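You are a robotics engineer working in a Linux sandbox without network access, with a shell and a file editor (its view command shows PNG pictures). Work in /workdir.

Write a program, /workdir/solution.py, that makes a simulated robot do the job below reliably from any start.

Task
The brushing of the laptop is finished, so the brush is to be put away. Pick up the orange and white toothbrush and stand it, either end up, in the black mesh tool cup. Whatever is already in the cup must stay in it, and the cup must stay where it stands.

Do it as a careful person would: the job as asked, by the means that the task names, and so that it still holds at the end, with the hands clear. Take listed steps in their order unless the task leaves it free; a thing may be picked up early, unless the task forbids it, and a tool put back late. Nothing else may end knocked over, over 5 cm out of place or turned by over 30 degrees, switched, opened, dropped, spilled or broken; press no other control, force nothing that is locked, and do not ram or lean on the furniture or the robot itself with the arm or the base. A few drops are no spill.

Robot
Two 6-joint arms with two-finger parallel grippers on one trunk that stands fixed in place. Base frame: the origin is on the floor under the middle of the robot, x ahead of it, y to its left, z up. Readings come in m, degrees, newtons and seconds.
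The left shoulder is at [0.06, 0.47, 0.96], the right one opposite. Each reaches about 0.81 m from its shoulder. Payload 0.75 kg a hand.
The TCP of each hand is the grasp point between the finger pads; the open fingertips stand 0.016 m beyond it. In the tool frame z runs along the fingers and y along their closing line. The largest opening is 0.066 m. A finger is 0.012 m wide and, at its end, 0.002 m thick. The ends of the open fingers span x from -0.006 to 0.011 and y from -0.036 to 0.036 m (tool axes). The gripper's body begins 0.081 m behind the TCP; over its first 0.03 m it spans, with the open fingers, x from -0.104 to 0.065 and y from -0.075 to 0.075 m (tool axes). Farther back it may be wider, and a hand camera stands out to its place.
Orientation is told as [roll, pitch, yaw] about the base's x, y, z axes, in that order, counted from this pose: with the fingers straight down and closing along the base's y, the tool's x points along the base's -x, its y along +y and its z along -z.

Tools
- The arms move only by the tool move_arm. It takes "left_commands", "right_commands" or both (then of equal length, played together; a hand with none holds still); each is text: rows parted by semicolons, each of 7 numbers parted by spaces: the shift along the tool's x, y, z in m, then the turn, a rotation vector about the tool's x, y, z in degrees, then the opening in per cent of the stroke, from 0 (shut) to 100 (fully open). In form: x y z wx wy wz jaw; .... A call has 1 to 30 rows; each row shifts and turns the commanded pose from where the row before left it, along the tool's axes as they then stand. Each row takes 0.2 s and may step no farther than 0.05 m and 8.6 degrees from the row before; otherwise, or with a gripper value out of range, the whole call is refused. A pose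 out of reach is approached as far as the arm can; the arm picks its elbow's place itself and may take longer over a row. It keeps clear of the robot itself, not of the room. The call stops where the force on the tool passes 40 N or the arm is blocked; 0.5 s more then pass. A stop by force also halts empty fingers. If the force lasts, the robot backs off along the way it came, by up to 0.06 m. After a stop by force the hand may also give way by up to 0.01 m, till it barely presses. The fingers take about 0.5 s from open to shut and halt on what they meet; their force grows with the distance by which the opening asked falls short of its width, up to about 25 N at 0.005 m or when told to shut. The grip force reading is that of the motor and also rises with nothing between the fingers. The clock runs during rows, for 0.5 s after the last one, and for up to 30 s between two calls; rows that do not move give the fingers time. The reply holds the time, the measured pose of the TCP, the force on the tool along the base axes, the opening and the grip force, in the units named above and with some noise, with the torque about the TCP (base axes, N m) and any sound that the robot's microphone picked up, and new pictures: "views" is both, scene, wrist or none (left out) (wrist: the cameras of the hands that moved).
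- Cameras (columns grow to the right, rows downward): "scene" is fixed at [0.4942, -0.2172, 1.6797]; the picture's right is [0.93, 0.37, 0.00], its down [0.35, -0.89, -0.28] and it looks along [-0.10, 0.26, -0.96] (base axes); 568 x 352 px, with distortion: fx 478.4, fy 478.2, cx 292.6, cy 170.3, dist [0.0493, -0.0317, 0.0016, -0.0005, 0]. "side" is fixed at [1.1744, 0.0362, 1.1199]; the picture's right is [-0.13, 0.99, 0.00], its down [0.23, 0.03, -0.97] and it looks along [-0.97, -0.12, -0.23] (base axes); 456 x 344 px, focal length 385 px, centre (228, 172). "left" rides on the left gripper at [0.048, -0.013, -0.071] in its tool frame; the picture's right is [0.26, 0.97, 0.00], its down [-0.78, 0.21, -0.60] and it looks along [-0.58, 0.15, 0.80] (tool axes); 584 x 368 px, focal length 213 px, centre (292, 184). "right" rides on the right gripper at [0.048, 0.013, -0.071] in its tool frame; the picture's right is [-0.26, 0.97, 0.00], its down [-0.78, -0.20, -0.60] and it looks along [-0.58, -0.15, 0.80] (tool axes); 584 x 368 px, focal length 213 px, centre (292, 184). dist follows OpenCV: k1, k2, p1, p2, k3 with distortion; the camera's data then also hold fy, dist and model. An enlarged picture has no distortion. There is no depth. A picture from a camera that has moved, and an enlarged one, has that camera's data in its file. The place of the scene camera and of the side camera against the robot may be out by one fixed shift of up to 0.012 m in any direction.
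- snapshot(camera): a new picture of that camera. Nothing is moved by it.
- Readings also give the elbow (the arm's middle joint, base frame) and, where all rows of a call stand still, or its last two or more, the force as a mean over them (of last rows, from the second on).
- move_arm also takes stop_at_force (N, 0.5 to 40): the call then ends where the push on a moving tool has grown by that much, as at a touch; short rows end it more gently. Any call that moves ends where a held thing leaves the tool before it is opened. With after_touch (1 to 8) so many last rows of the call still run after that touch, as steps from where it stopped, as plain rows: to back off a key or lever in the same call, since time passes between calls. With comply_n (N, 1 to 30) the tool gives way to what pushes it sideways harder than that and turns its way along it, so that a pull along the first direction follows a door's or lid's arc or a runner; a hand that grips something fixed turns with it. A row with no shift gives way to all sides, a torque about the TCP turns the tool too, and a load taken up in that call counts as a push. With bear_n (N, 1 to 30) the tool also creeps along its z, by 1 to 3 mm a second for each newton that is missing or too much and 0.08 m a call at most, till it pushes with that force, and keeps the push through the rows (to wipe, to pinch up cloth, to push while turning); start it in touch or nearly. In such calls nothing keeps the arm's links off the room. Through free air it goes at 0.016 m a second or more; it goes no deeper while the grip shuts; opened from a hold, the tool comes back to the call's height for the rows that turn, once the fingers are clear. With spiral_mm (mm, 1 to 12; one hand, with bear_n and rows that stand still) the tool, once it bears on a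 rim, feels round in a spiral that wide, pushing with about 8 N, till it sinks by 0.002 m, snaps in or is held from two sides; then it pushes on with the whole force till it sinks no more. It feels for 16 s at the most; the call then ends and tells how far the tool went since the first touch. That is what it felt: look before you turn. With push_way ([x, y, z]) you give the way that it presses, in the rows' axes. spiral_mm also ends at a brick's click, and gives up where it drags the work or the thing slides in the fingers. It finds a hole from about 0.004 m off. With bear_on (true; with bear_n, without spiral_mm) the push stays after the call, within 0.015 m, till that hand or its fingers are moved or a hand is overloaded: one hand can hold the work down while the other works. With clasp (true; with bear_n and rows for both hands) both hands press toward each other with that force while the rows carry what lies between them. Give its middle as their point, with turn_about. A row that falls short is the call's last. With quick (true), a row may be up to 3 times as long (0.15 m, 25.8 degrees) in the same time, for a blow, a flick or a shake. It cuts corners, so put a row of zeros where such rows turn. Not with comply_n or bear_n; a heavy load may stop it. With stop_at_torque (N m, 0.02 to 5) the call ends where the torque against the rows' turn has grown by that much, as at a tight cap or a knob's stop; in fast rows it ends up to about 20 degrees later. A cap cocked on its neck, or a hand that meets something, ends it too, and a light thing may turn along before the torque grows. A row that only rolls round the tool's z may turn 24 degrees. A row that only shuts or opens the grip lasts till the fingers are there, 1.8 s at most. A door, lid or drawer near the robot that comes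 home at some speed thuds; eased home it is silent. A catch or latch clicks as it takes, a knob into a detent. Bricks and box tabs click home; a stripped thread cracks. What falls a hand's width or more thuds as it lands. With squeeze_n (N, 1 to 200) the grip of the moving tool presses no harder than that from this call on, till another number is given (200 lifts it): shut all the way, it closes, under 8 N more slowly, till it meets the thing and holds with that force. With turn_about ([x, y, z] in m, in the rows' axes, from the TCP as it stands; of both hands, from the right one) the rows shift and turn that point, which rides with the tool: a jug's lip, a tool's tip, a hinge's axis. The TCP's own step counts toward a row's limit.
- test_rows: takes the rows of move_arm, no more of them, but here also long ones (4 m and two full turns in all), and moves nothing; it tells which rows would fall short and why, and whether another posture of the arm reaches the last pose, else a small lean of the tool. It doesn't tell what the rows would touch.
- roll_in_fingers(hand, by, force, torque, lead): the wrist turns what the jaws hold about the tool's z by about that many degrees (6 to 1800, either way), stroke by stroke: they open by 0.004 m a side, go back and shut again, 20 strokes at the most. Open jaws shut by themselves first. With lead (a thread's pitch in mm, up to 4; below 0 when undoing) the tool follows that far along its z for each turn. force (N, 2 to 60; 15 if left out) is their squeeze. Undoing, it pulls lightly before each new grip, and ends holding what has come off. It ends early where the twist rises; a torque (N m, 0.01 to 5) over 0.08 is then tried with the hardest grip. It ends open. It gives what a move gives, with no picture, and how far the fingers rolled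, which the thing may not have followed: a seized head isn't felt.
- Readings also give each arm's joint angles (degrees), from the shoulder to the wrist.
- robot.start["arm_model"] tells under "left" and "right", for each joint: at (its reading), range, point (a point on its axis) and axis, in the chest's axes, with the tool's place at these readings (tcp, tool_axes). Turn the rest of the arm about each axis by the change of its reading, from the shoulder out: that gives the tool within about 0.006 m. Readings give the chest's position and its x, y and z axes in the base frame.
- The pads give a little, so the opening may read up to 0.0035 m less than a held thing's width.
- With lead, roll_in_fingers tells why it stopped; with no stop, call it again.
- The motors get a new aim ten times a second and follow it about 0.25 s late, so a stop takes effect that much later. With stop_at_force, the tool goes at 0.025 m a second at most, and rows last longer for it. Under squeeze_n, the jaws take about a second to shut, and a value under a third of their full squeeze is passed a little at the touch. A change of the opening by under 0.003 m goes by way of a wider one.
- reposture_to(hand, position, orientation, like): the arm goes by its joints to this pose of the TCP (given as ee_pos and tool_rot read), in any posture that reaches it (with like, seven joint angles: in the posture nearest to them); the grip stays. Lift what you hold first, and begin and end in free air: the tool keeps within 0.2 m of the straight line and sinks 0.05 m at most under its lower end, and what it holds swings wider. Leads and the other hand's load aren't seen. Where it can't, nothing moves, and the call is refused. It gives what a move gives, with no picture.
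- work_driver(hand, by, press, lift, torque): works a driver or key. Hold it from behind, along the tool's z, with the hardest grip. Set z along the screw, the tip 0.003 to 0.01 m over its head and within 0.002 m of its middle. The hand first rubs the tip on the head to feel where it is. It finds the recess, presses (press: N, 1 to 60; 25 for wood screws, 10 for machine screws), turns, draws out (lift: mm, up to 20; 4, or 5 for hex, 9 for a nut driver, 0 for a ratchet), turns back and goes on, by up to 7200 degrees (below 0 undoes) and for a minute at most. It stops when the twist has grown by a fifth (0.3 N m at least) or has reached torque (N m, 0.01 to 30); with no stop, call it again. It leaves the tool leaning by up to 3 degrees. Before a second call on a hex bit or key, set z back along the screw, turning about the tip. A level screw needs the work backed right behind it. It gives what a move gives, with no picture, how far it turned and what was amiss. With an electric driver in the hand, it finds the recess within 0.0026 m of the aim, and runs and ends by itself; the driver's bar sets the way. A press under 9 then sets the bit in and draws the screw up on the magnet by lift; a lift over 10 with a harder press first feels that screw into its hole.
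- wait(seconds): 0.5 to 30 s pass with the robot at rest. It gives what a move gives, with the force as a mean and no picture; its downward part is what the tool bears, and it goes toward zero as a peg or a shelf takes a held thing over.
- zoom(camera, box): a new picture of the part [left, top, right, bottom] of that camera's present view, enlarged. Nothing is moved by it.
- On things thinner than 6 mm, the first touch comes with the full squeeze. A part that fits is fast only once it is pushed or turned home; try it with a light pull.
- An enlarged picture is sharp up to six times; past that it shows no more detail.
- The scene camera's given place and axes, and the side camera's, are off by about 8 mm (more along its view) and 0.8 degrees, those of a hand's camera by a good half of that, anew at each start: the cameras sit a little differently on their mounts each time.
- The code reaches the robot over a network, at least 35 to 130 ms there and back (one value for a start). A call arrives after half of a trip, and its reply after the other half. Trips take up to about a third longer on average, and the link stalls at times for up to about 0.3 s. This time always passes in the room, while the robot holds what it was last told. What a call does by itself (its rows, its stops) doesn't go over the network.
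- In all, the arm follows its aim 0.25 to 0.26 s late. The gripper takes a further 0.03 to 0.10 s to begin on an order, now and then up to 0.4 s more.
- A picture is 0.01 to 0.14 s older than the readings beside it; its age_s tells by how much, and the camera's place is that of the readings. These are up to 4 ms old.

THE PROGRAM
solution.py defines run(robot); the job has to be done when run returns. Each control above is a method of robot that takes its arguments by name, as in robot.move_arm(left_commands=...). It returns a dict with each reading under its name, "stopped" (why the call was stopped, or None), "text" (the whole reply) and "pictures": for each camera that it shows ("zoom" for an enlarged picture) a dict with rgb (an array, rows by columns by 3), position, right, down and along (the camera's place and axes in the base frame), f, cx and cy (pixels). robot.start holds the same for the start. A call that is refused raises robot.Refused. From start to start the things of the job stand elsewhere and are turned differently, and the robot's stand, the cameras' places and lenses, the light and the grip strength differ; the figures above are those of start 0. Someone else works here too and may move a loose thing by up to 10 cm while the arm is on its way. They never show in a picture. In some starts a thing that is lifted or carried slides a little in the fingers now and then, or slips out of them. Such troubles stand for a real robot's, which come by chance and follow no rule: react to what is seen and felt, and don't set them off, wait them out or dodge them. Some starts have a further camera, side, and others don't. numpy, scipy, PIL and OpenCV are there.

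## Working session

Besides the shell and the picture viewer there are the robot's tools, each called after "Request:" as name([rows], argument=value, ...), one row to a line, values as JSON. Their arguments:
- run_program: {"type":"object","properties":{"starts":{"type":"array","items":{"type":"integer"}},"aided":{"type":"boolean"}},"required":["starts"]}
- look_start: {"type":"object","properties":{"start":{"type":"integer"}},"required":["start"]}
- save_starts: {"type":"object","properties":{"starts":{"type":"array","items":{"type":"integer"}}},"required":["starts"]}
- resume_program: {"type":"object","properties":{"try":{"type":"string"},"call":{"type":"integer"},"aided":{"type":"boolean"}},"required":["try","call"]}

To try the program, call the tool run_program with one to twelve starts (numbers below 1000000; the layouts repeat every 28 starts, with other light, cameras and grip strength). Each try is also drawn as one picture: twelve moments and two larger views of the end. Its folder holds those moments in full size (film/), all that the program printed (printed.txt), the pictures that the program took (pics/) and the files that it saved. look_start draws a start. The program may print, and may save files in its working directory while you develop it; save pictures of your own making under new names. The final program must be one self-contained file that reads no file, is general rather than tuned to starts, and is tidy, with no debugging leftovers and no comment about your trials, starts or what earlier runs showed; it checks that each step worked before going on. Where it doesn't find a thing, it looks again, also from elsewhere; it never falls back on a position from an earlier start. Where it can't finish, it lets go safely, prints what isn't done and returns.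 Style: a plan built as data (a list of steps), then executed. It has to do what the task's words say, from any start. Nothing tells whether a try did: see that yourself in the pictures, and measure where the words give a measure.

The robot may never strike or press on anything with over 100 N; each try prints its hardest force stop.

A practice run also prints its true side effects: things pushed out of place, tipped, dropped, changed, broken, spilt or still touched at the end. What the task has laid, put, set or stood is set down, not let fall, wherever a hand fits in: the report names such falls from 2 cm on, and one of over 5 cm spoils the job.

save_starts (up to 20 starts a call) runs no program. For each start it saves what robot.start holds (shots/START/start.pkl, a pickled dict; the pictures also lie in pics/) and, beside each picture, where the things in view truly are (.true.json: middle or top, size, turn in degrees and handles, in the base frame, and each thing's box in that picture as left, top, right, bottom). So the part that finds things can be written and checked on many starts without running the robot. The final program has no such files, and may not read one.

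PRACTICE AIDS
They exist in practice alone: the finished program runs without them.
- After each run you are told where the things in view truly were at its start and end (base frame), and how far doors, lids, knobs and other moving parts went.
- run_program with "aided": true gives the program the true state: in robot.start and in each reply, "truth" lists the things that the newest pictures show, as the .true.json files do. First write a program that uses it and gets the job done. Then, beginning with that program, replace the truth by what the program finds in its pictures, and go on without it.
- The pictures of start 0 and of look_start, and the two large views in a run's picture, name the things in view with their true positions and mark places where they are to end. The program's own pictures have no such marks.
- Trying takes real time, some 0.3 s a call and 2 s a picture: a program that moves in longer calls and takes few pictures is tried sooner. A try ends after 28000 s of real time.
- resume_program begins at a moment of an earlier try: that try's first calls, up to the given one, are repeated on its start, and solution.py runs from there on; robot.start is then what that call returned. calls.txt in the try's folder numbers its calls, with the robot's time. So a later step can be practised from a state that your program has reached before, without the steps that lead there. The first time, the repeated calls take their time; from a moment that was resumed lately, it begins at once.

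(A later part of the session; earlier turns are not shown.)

View /workdir/runs/022_start11033/film.png

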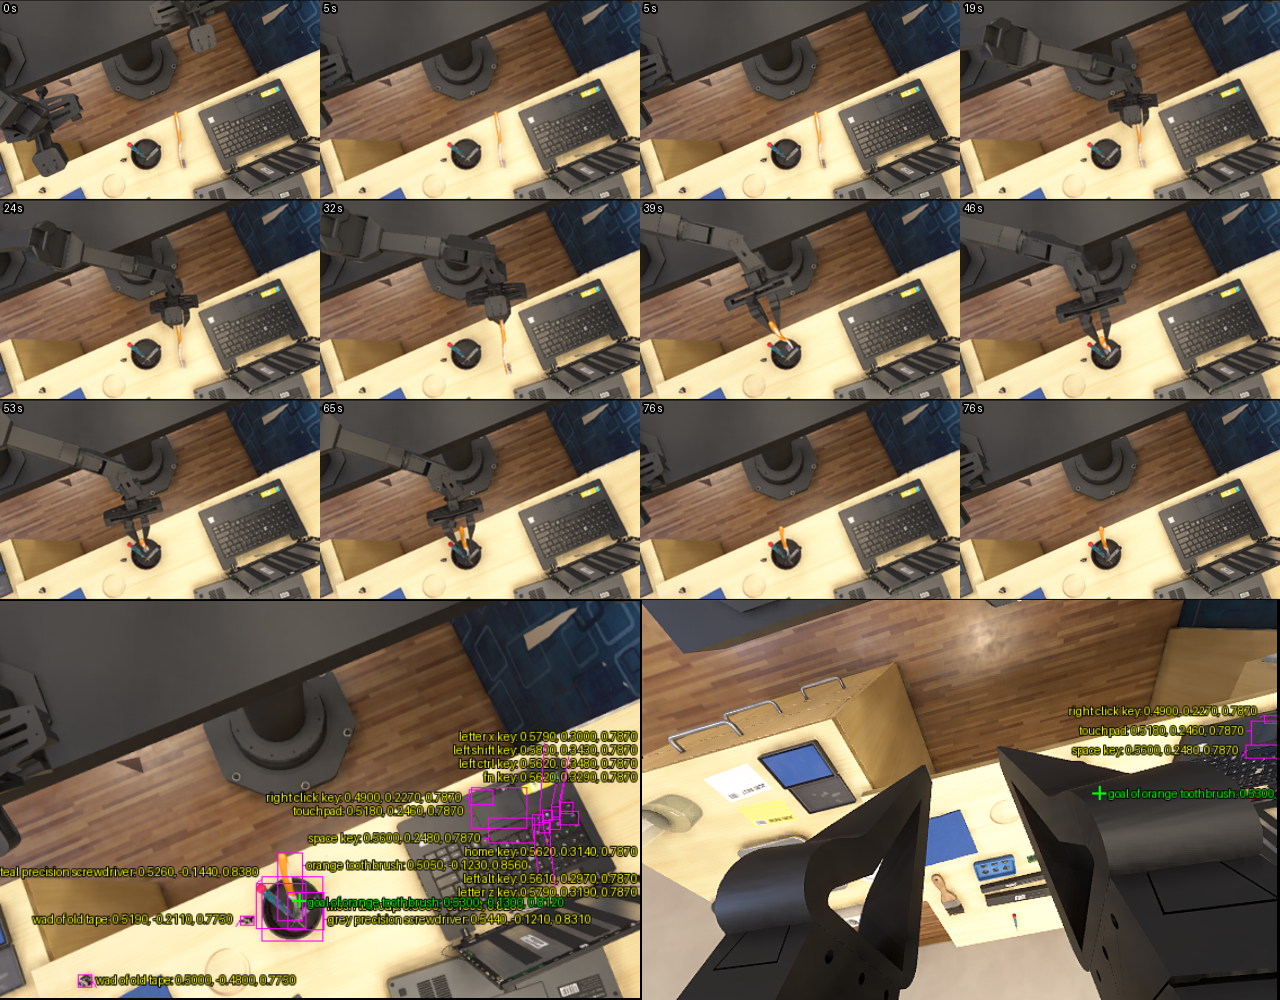

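Request:
run_program(starts=[17255,19329,21403,26588,34884,35921])

```text
start 17255: the program ran to its end; ended at 81 s after 58 calls; force stops 0; side effects: none; picture: runs/023_start17255/film.png
truly, at the start (base frame, m): orange toothbrush middle [0.551, -0.018, 0.777], turned -13.0 degrees; mesh tool cup middle [0.53, -0.13, 0.82], turned -90.0 degrees; teal precision screwdriver middle [0.524, -0.146, 0.84], turned -98.0 degrees; grey precision screwdriver middle [0.54, -0.123, 0.83], turned -143.0 degrees; wad of old tape middle [0.519, -0.211, 0.775]; right click key middle [0.49, 0.227, 0.787], slid to -0.0 (shut 0.0, open 0.001); right arrow key middle [0.547, 0.106, 0.787], slid to -0.0 (shut 0.0, open 0.001); down arrow key middle [0.548, 0.126, 0.787], slid to -0.0 (shut 0.0, open 0.001); left arrow key middle [0.548, 0.146, 0.787], slid to -0.0 (shut 0.0, open 0.001); page down key middle [0.559, 0.105, 0.787], slid to -0.0 (shut 0.0, open 0.001); wad of old tape middle [0.5, -0.48, 0.775]; touchpad middle [0.518, 0.246, 0.787], slid to -0.0 (shut 0.0, open 0.001); up arrow key middle [0.56, 0.125, 0.787], slid to -0.0 (shut 0.0, open 0.001); page up key middle [0.56, 0.146, 0.787], slid to -0.0 (shut 0.0, open 0.001); right ctrl key middle [0.558, 0.165, 0.787], slid to -0.0 (shut 0.0, open 0.001); menu key middle [0.559, 0.183, 0.787], slid to -0.0 (shut 0.0, open 0.001)
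truly, at the end (base frame, m): orange toothbrush middle [0.507, -0.12, 0.856], turned -19.0 degrees; mesh tool cup middle [0.53, -0.13, 0.82], turned -90.0 degrees; teal precision screwdriver middle [0.526, -0.145, 0.838], turned -95.0 degrees; right click key middle [0.49, 0.227, 0.787], slid to -0.0 (shut 0.0, open 0.001); touchpad middle [0.518, 0.246, 0.787], slid to -0.0 (shut 0.0, open 0.001); wad of old tape middle [0.5, -0.48, 0.775]; wad of old tape middle [0.519, -0.211, 0.775]; fn key middle [0.562, 0.329, 0.787], slid to -0.0 (shut 0.0, open 0.001); home key middle [0.562, 0.314, 0.787], slid to -0.0 (shut 0.0, open 0.001); left ctrl key middle [0.562, 0.348, 0.787], slid to -0.0 (shut 0.0, open 0.001); left alt key middle [0.561, 0.297, 0.787], slid to -0.0 (shut 0.0, open 0.001); grey precision screwdriver middle [0.543, -0.121, 0.831], turned -133.0 degrees; space key middle [0.56, 0.248, 0.787], slid to -0.0 (shut 0.0, open 0.001); letter z key middle [0.579, 0.319, 0.787], slid to -0.0 (shut 0.0, open 0.001); left shift key middle [0.58, 0.343, 0.787], slid to -0.0 (shut 0.0, open 0.001); letter x key middle [0.579, 0.3, 0.787], slid to -0.0 (shut 0.0, open 0.001)
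truly, parts that move: right click key slides from 0 (shut) to 1 (open) mm: -0 at the start, -0 to -0 on the way, -0 at the end; right arrow key slides from 0 (shut) to 1 (open) mm: -0 at the start, -0 to -0 on the way, -0 at the end; down arrow key slides from 0 (shut) to 1 (open) mm: -0 at the start, -0 to -0 on the way, -0 at the end; left arrow key slides from 0 (shut) to 1 (open) mm: -0 at the start, -0 to -0 on the way, -0 at the end; page down key slides from 0 (shut) to 1 (open) mm: -0 at the start, -0 to -0 on the way, -0 at the end; touchpad slides from 0 (shut) to 1 (open) mm: -0 at the start, -0 to -0 on the way, -0 at the end; up arrow key slides from 0 (shut) to 1 (open) mm: -0 at the start, -0 to -0 on the way, -0 at the end; page up key slides from 0 (shut) to 1 (open) mm: -0 at the start, -0 to -0 on the way, -0 at the end
The toothbrush stands in the cup.

start 19329: the program ran to its end; ended at 76 s after 58 calls; force stops 0; side effects: none; picture: runs/023_start19329/film.png
truly, at the start (base frame, m): orange toothbrush middle [0.574, -0.023, 0.777], turned -1.0 degrees; mesh tool cup middle [0.53, -0.13, 0.82], turned -90.0 degrees; teal precision screwdriver middle [0.524, -0.146, 0.84], turned -98.0 degrees; grey precision screwdriver middle [0.54, -0.123, 0.83], turned -143.0 degrees; wad of old tape middle [0.519, -0.211, 0.775]; right click key middle [0.491, 0.227, 0.787], slid to -0.0 (shut 0.0, open 0.001); right arrow key middle [0.547, 0.105, 0.787], slid to -0.0 (shut 0.0, open 0.001); down arrow key middle [0.548, 0.126, 0.787], slid to -0.0 (shut 0.0, open 0.001); left arrow key middle [0.548, 0.146, 0.787], slid to -0.0 (shut 0.0, open 0.001); page down key middle [0.559, 0.105, 0.787], slid to -0.0 (shut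 0.0, open 0.001); up arrow key middle [0.56, 0.125, 0.787], slid to -0.0 (shut 0.0, open 0.001); page up key middle [0.56, 0.146, 0.787], slid to -0.0 (shut 0.0, open 0.001); right ctrl key middle [0.558, 0.165, 0.787], slid to -0.0 (shut 0.0, open 0.001); right shift key middle [0.575, 0.119, 0.787], slid to -0.0 (shut 0.0, open 0.001); touchpad middle [0.518, 0.246, 0.787], slid to -0.0 (shut 0.0, open 0.001); menu key middle [0.559, 0.183, 0.787], slid to -0.0 (shut 0.0, open 0.001)
truly, at the end (base frame, m): orange toothbrush middle [0.498, -0.119, 0.866], turned -36.0 degrees; mesh tool cup middle [0.53, -0.13, 0.82], turned -90.0 degrees; teal precision screwdriver middle [0.524, -0.146, 0.84], turned -98.0 degrees; right click key middle [0.491, 0.227, 0.787], slid to -0.0 (shut 0.0, open 0.001); touchpad middle [0.518, 0.246, 0.787], slid to -0.0 (shut 0.0, open 0.001); wad of old tape middle [0.5, -0.48, 0.775]; wad of old tape middle [0.519, -0.211, 0.775]; grey precision screwdriver middle [0.541, -0.123, 0.83], turned -142.0 degrees; fn key middle [0.562, 0.329, 0.787], slid to -0.0 (shut 0.0, open 0.001); home key middle [0.562, 0.314, 0.787], slid to -0.0 (shut 0.0, open 0.001); left alt key middle [0.561, 0.297, 0.787], slid to -0.0 (shut 0.0, open 0.001); left ctrl key middle [0.562, 0.348, 0.787], slid to -0.0 (shut 0.0, open 0.001); row of bristles middle [0.514, -0.133, 0.803], turned to -0.0 degrees (shut -55.0, open 55.0); row of bristles middle [0.515, -0.133, 0.8], turned to -0.0 degrees (shut -55.0, open 55.0); space key middle [0.56, 0.248, 0.787], slid to -0.0 (shut 0.0, open 0.001); letter z key middle [0.579, 0.319, 0.787], slid to -0.0 (shut 0.0, open 0.001)
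truly, parts that move: right click key slides from 0 (shut) to 1 (open) mm: -0 at the start, -0 to -0 on the way, -0 at the end; right arrow key slides from 0 (shut) to 1 (open) mm: -0 at the start, -0 to -0 on the way, -0 at the end; down arrow key slides from 0 (shut) to 1 (open) mm: -0 at the start, -0 to -0 on the way, -0 at the end; left arrow key slides from 0 (shut) to 1 (open) mm: -0 at the start, -0 to -0 on the way, -0 at the end; page down key slides from 0 (shut) to 1 (open) mm: -0 at the start, -0 to -0 on the way, -0 at the end; up arrow key slides from 0 (shut) to 1 (open) mm: -0 at the start, -0 to -0 on the way, -0 at the end; page up key slides from 0 (shut) to 1 (open) mm: -0 at the start, -0 to -0 on the way, -0 at the end; right ctrl key slides from 0 (shut) to 1 (open) mm: -0 at the start, -0 to -0 on the way, -0 at the end
The toothbrush stands in the cup.

start 21403: the program ran to its end; ended at 67 s after 55 calls; force stops 0; side effects: none; picture: runs/023_start21403/film.png
truly, at the start (base frame, m): orange toothbrush middle [0.527, -0.036, 0.777], turned -18.0 degrees; mesh tool cup middle [0.53, -0.13, 0.82], turned -90.0 degrees; teal precision screwdriver middle [0.524, -0.146, 0.84], turned -98.0 degrees; grey precision screwdriver middle [0.54, -0.123, 0.83], turned -143.0 degrees; wad of old tape middle [0.519, -0.211, 0.775]; wad of old tape middle [0.5, -0.48, 0.775]; right click key middle [0.491, 0.227, 0.787], slid to -0.0 (shut 0.0, open 0.001); loose letter t keycap middle [0.665, -0.185, 0.771], turned -78.0 degrees; right arrow key middle [0.547, 0.105, 0.787], slid to -0.0 (shut 0.0, open 0.001); down arrow key middle [0.548, 0.126, 0.787], slid to -0.0 (shut 0.0, open 0.001); left arrow key middle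 [0.548, 0.146, 0.787], slid to -0.0 (shut 0.0, open 0.001); page down key middle [0.559, 0.105, 0.787], slid to -0.0 (shut 0.0, open 0.001); up arrow key middle [0.56, 0.125, 0.787], slid to -0.0 (shut 0.0, open 0.001); page up key middle [0.56, 0.146, 0.787], slid to -0.0 (shut 0.0, open 0.001); touchpad middle [0.518, 0.246, 0.787], slid to -0.0 (shut 0.0, open 0.001); right ctrl key middle [0.558, 0.165, 0.787], slid to -0.0 (shut 0.0, open 0.001)
truly, at the end (base frame, m): orange toothbrush middle [0.518, -0.112, 0.852], turned -67.0 degrees; mesh tool cup middle [0.53, -0.13, 0.82], turned -90.0 degrees; teal precision screwdriver middle [0.524, -0.146, 0.84], turned -98.0 degrees; right click key middle [0.491, 0.227, 0.787], slid to -0.0 (shut 0.0, open 0.001); touchpad middle [0.518, 0.246, 0.787], slid to -0.0 (shut 0.0, open 0.001); wad of old tape middle [0.5, -0.48, 0.775]; wad of old tape middle [0.519, -0.211, 0.775]; left ctrl key middle [0.562, 0.348, 0.787], slid to -0.0 (shut 0.0, open 0.001); grey precision screwdriver middle [0.541, -0.123, 0.83], turned -142.0 degrees; space key middle [0.56, 0.248, 0.787], slid to -0.0 (shut 0.0, open 0.001); row of bristles middle [0.535, -0.15, 0.8], turned to -0.0 degrees (shut -55.0, open 55.0); left shift key middle [0.58, 0.343, 0.787], slid to -0.0 (shut 0.0, open 0.001); row of bristles middle [0.536, -0.152, 0.798], turned to -0.0 degrees (shut -55.0, open 55.0); row of bristles middle [0.539, -0.158, 0.788], turned to -0.0 degrees (shut -55.0, open 55.0); right alt key middle [0.559, 0.199, 0.787], slid to -0.0 (shut 0.0, open 0.001); caps lock key middle [0.597, 0.347, 0.787], slid to -0.0 (shut 0.0, open 0.001)
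truly, parts that move: right click key slides from 0 (shut) to 1 (open) mm: -0 at the start, -0 to -0 on the way, -0 at the end; right arrow key slides from 0 (shut) to 1 (open) mm: -0 at the start, -0 to -0 on the way, -0 at the end; down arrow key slides from 0 (shut) to 1 (open) mm: -0 at the start, -0 to -0 on the way, -0 at the end; left arrow key slides from 0 (shut) to 1 (open) mm: -0 at the start, -0 to -0 on the way, -0 at the end; page down key slides from 0 (shut) to 1 (open) mm: -0 at the start, -0 to -0 on the way, -0 at the end; up arrow key slides from 0 (shut) to 1 (open) mm: -0 at the start, -0 to -0 on the way, -0 at the end; page up key slides from 0 (shut) to 1 (open) mm: -0 at the start, -0 to -0 on the way, -0 at the end; touchpad slides from 0 (shut) to 1 (open) mm: -0 at the start, -0 to -0 on the way, -0 at the end
The toothbrush stands in the cup.

start 26588: the program ran to its end; ended at 70 s after 55 calls; force stops 0; side effects: none; picture: runs/023_start26588/film.png
truly, at the start (base frame, m): orange toothbrush middle [0.574, 0.01, 0.777], turned -166.0 degrees; mesh tool cup middle [0.53, -0.13, 0.82], turned -90.0 degrees; teal precision screwdriver middle [0.524, -0.146, 0.84], turned -98.0 degrees; grey precision screwdriver middle [0.54, -0.123, 0.83], turned -143.0 degrees; wad of old tape middle [0.519, -0.211, 0.775]; right click key middle [0.49, 0.227, 0.787], slid to -0.0 (shut 0.0, open 0.001); right arrow key middle [0.547, 0.106, 0.787], slid to -0.0 (shut 0.0, open 0.001); down arrow key middle [0.548, 0.126, 0.787], slid to -0.0 (shut 0.0, open 0.001); left arrow key middle [0.548, 0.146, 0.787], slid to -0.0 (shut 0.0, open 0.001); page down key middle [0.559, 0.105, 0.787], slid to -0.0 (shut 0.0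, open 0.001); up arrow key middle [0.56, 0.125, 0.787], slid to -0.0 (shut 0.0, open 0.001); page up key middle [0.56, 0.146, 0.787], slid to -0.0 (shut 0.0, open 0.001); right ctrl key middle [0.558, 0.165, 0.787], slid to -0.0 (shut 0.0, open 0.001); touchpad middle [0.518, 0.246, 0.787], slid to -0.0 (shut 0.0, open 0.001); menu key middle [0.559, 0.183, 0.787], slid to -0.0 (shut 0.0, open 0.001); right shift key middle [0.575, 0.119, 0.787], slid to -0.0 (shut 0.0, open 0.001)
truly, at the end (base frame, m): orange toothbrush middle [0.507, -0.124, 0.855], turned 153.0 degrees; mesh tool cup middle [0.53, -0.13, 0.82], turned -90.0 degrees; row of bristles middle [0.468, -0.103, 0.935], turned to 0.0 degrees (shut -55.0, open 55.0); row of bristles middle [0.469, -0.104, 0.932], turned to 0.0 degrees (shut -55.0, open 55.0); row of bristles middle [0.471, -0.105, 0.93], turned to 0.0 degrees (shut -55.0, open 55.0); row of bristles middle [0.472, -0.105, 0.927], turned to 0.0 degrees (shut -55.0, open 55.0); row of bristles middle [0.473, -0.106, 0.924], turned to 0.0 degrees (shut -55.0, open 55.0); row of bristles middle [0.475, -0.107, 0.922], turned to 0.0 degrees (shut -55.0, open 55.0); row of bristles middle [0.476, -0.107, 0.919], turned to 0.0 degrees (shut -55.0, open 55.0); row of bristles middle [0.477, -0.108, 0.917], turned to 0.0 degrees (shut -55.0, open 55.0); row of bristles middle [0.479, -0.109, 0.914], turned to 0.0 degrees (shut -55.0, open 55.0); teal precision screwdriver middle [0.524, -0.146, 0.839], turned -97.0 degrees; right click key middle [0.49, 0.227, 0.787], slid to -0.0 (shut 0.0, open 0.001); touchpad middle [0.518, 0.246, 0.787], slid to -0.0 (shut 0.0, open 0.001); fn key middle [0.562, 0.329, 0.787], slid to -0.0 (shut 0.0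, open 0.001); home key middle [0.562, 0.314, 0.787], slid to -0.0 (shut 0.0, open 0.001)
truly, parts that move: right click key slides from 0 (shut) to 1 (open) mm: -0 at the start, -0 to -0 on the way, -0 at the end; right arrow key slides from 0 (shut) to 1 (open) mm: -0 at the start, -0 to -0 on the way, -0 at the end; down arrow key slides from 0 (shut) to 1 (open) mm: -0 at the start, -0 to -0 on the way, -0 at the end; left arrow key slides from 0 (shut) to 1 (open) mm: -0 at the start, -0 to -0 on the way, -0 at the end; page down key slides from 0 (shut) to 1 (open) mm: -0 at the start, -0 to -0 on the way, -0 at the end; up arrow key slides from 0 (shut) to 1 (open) mm: -0 at the start, -0 to -0 on the way, -0 at the end; page up key slides from 0 (shut) to 1 (open) mm: -0 at the start, -0 to -0 on the way, -0 at the end; right ctrl key slides from 0 (shut) to 1 (open) mm: -0 at the start, -0 to -0 on the way, -0 at the end
The toothbrush stands in the cup.

start 34884: the program ran to its end; ended at 74 s after 57 calls; force stops 0; side effects: none; picture: runs/023_start34884/film.png
truly, at the start (base frame, m): orange toothbrush middle [0.589, -0.006, 0.777], turned 166.0 degrees; mesh tool cup middle [0.53, -0.13, 0.82], turned -90.0 degrees; teal precision screwdriver middle [0.524, -0.146, 0.84], turned -98.0 degrees; grey precision screwdriver middle [0.54, -0.123, 0.83], turned -143.0 degrees; wad of old tape middle [0.519, -0.211, 0.775]; right click key middle [0.49, 0.227, 0.787], slid to -0.0 (shut 0.0, open 0.001); right arrow key middle [0.547, 0.106, 0.787], slid to -0.0 (shut 0.0, open 0.001); down arrow key middle [0.548, 0.126, 0.787], slid to -0.0 (shut 0.0, open 0.001); left arrow key middle [0.548, 0.146, 0.787], slid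 to -0.0 (shut 0.0, open 0.001); page down key middle [0.559, 0.105, 0.787], slid to -0.0 (shut 0.0, open 0.001); up arrow key middle [0.56, 0.125, 0.787], slid to -0.0 (shut 0.0, open 0.001); page up key middle [0.56, 0.146, 0.787], slid to -0.0 (shut 0.0, open 0.001); right ctrl key middle [0.558, 0.165, 0.787], slid to -0.0 (shut 0.0, open 0.001); touchpad middle [0.518, 0.246, 0.787], slid to -0.0 (shut 0.0, open 0.001); right shift key middle [0.575, 0.119, 0.787], slid to -0.0 (shut 0.0, open 0.001); menu key middle [0.559, 0.183, 0.787], slid to -0.0 (shut 0.0, open 0.001)
truly, at the end (base frame, m): orange toothbrush middle [0.51, -0.134, 0.852], turned -140.0 degrees; mesh tool cup middle [0.53, -0.13, 0.82], turned -90.0 degrees; row of bristles middle [0.473, -0.167, 0.929], turned to 0.0 degrees (shut -55.0, open 55.0); row of bristles middle [0.475, -0.166, 0.926], turned to 0.0 degrees (shut -55.0, open 55.0); row of bristles middle [0.476, -0.165, 0.924], turned to 0.0 degrees (shut -55.0, open 55.0); row of bristles middle [0.477, -0.164, 0.921], turned to 0.0 degrees (shut -55.0, open 55.0); row of bristles middle [0.478, -0.163, 0.919], turned to 0.0 degrees (shut -55.0, open 55.0); row of bristles middle [0.48, -0.162, 0.916], turned to 0.0 degrees (shut -55.0, open 55.0); row of bristles middle [0.481, -0.161, 0.914], turned to 0.0 degrees (shut -55.0, open 55.0); row of bristles middle [0.482, -0.159, 0.911], turned to 0.0 degrees (shut -55.0, open 55.0); row of bristles middle [0.484, -0.158, 0.909], turned to 0.0 degrees (shut -55.0, open 55.0); teal precision screwdriver middle [0.524, -0.146, 0.84], turned -98.0 degrees; right click key middle [0.49, 0.227, 0.787], slid to -0.0 (shut 0.0, open 0.001); touchpad middle [0.518, 0.246, 0.787],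 slid to -0.0 (shut 0.0, open 0.001); wad of old tape middle [0.519, -0.211, 0.775]; wad of old tape middle [0.5, -0.48, 0.775]
truly, parts that move: right click key slides from 0 (shut) to 1 (open) mm: -0 at the start, -0 to -0 on the way, -0 at the end; right arrow key slides from 0 (shut) to 1 (open) mm: -0 at the start, -0 to -0 on the way, -0 at the end; down arrow key slides from 0 (shut) to 1 (open) mm: -0 at the start, -0 to -0 on the way, -0 at the end; left arrow key slides from 0 (shut) to 1 (open) mm: -0 at the start, -0 to -0 on the way, -0 at the end; page down key slides from 0 (shut) to 1 (open) mm: -0 at the start, -0 to -0 on the way, -0 at the end; up arrow key slides from 0 (shut) to 1 (open) mm: -0 at the start, -0 to -0 on the way, -0 at the end; page up key slides from 0 (shut) to 1 (open) mm: -0 at the start, -0 to -0 on the way, -0 at the end; right ctrl key slides from 0 (shut) to 1 (open) mm: -0 at the start, -0 to -0 on the way, -0 at the end
The toothbrush stands in the cup.

start 35921: the program ran to its end; ended at 79 s after 64 calls; force stops 0; side effects: none; picture: runs/023_start35921/film.png
truly, at the start (base frame, m): orange toothbrush middle [0.571, -0.025, 0.777], turned 8.0 degrees; mesh tool cup middle [0.53, -0.13, 0.82], turned -90.0 degrees; teal precision screwdriver middle [0.524, -0.146, 0.84], turned -98.0 degrees; grey precision screwdriver middle [0.54, -0.123, 0.83], turned -143.0 degrees; right arrow key middle [0.547, 0.106, 0.787], slid to -0.0 (shut 0.0, open 0.001); right click key middle [0.49, 0.227, 0.787], slid to -0.0 (shut 0.0, open 0.001); down arrow key middle [0.548, 0.126, 0.787], slid to -0.0 (shut 0.0, open 0.001); wad of old tape middle [0.519, -0.211, 0.775]; left arrow key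 middle [0.548, 0.146, 0.787], slid to -0.0 (shut 0.0, open 0.001); page down key middle [0.559, 0.105, 0.787], slid to -0.0 (shut 0.0, open 0.001); up arrow key middle [0.56, 0.125, 0.787], slid to -0.0 (shut 0.0, open 0.001); page up key middle [0.56, 0.146, 0.787], slid to -0.0 (shut 0.0, open 0.001); right ctrl key middle [0.558, 0.165, 0.787], slid to -0.0 (shut 0.0, open 0.001); right shift key middle [0.575, 0.119, 0.787], slid to -0.0 (shut 0.0, open 0.001); touchpad middle [0.518, 0.246, 0.787], slid to -0.0 (shut 0.0, open 0.001); enter key middle [0.592, 0.114, 0.787], slid to -0.0 (shut 0.0, open 0.001)
truly, at the end (base frame, m): orange toothbrush middle [0.509, -0.117, 0.856], turned -31.0 degrees; mesh tool cup middle [0.53, -0.13, 0.82], turned -90.0 degrees; teal precision screwdriver middle [0.525, -0.145, 0.839], turned -95.0 degrees; right click key middle [0.49, 0.227, 0.787], slid to -0.0 (shut 0.0, open 0.001); touchpad middle [0.518, 0.246, 0.787], slid to -0.0 (shut 0.0, open 0.001); wad of old tape middle [0.5, -0.48, 0.775]; wad of old tape middle [0.519, -0.211, 0.775]; grey precision screwdriver middle [0.542, -0.122, 0.831], turned -139.0 degrees; space key middle [0.56, 0.248, 0.787], slid to -0.0 (shut 0.0, open 0.001); row of bristles middle [0.541, -0.138, 0.8], turned to -0.0 degrees (shut -55.0, open 55.0); open laptop middle [0.58, 0.227, 0.779], turned -91.0 degrees; right ctrl key middle [0.558, 0.165, 0.787], slid to -0.0 (shut 0.0, open 0.001); left arrow key middle [0.548, 0.146, 0.787], slid to -0.0 (shut 0.0, open 0.001); ink pad middle [0.395, -0.63, 0.76], turned -90.0 degrees; page up key middle [0.56, 0.146, 0.787], slid to -0.0 (shut 0.0, open 0.001)
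truly, parts that move: right arrow key slides from 0 (shut) to 1 (open) mm: -0 at the start, -0 to -0 on the way, -0 at the end; right click key slides from 0 (shut) to 1 (open) mm: -0 at the start, -0 to -0 on the way, -0 at the end; down arrow key slides from 0 (shut) to 1 (open) mm: -0 at the start, -0 to -0 on the way, -0 at the end; left arrow key slides from 0 (shut) to 1 (open) mm: -0 at the start, -0 to -0 on the way, -0 at the end; page down key slides from 0 (shut) to 1 (open) mm: -0 at the start, -0 to -0 on the way, -0 at the end; up arrow key slides from 0 (shut) to 1 (open) mm: -0 at the start, -0 to -0 on the way, -0 at the end; page up key slides from 0 (shut) to 1 (open) mm: -0 at the start, -0 to -0 on the way, -0 at the end; right ctrl key slides from 0 (shut) to 1 (open) mm: -0 at the start, -0 to -0 on the way, -0 at the end
The toothbrush stands in the cup.
```

```bash
cd /workdir && md5sum solution.py dev/main.py dev/main_v7.py && wc -l solution.py && python3 -m py_compile solution.py && echo compiled && grep -nE "open\(|pickle|truth|imwrite|\.save\(" solution.py; ls
```

```text
17d7b1bcc38f358787aaa0f1f7163751  solution.py
17d7b1bcc38f358787aaa0f1f7163751  dev/main.py
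17d7b1bcc38f358787aaa0f1f7163751  dev/main_v7.py
1099 solution.py
compiled
__pycache__
dev
pics
runs
shots
solution.py
start0
```

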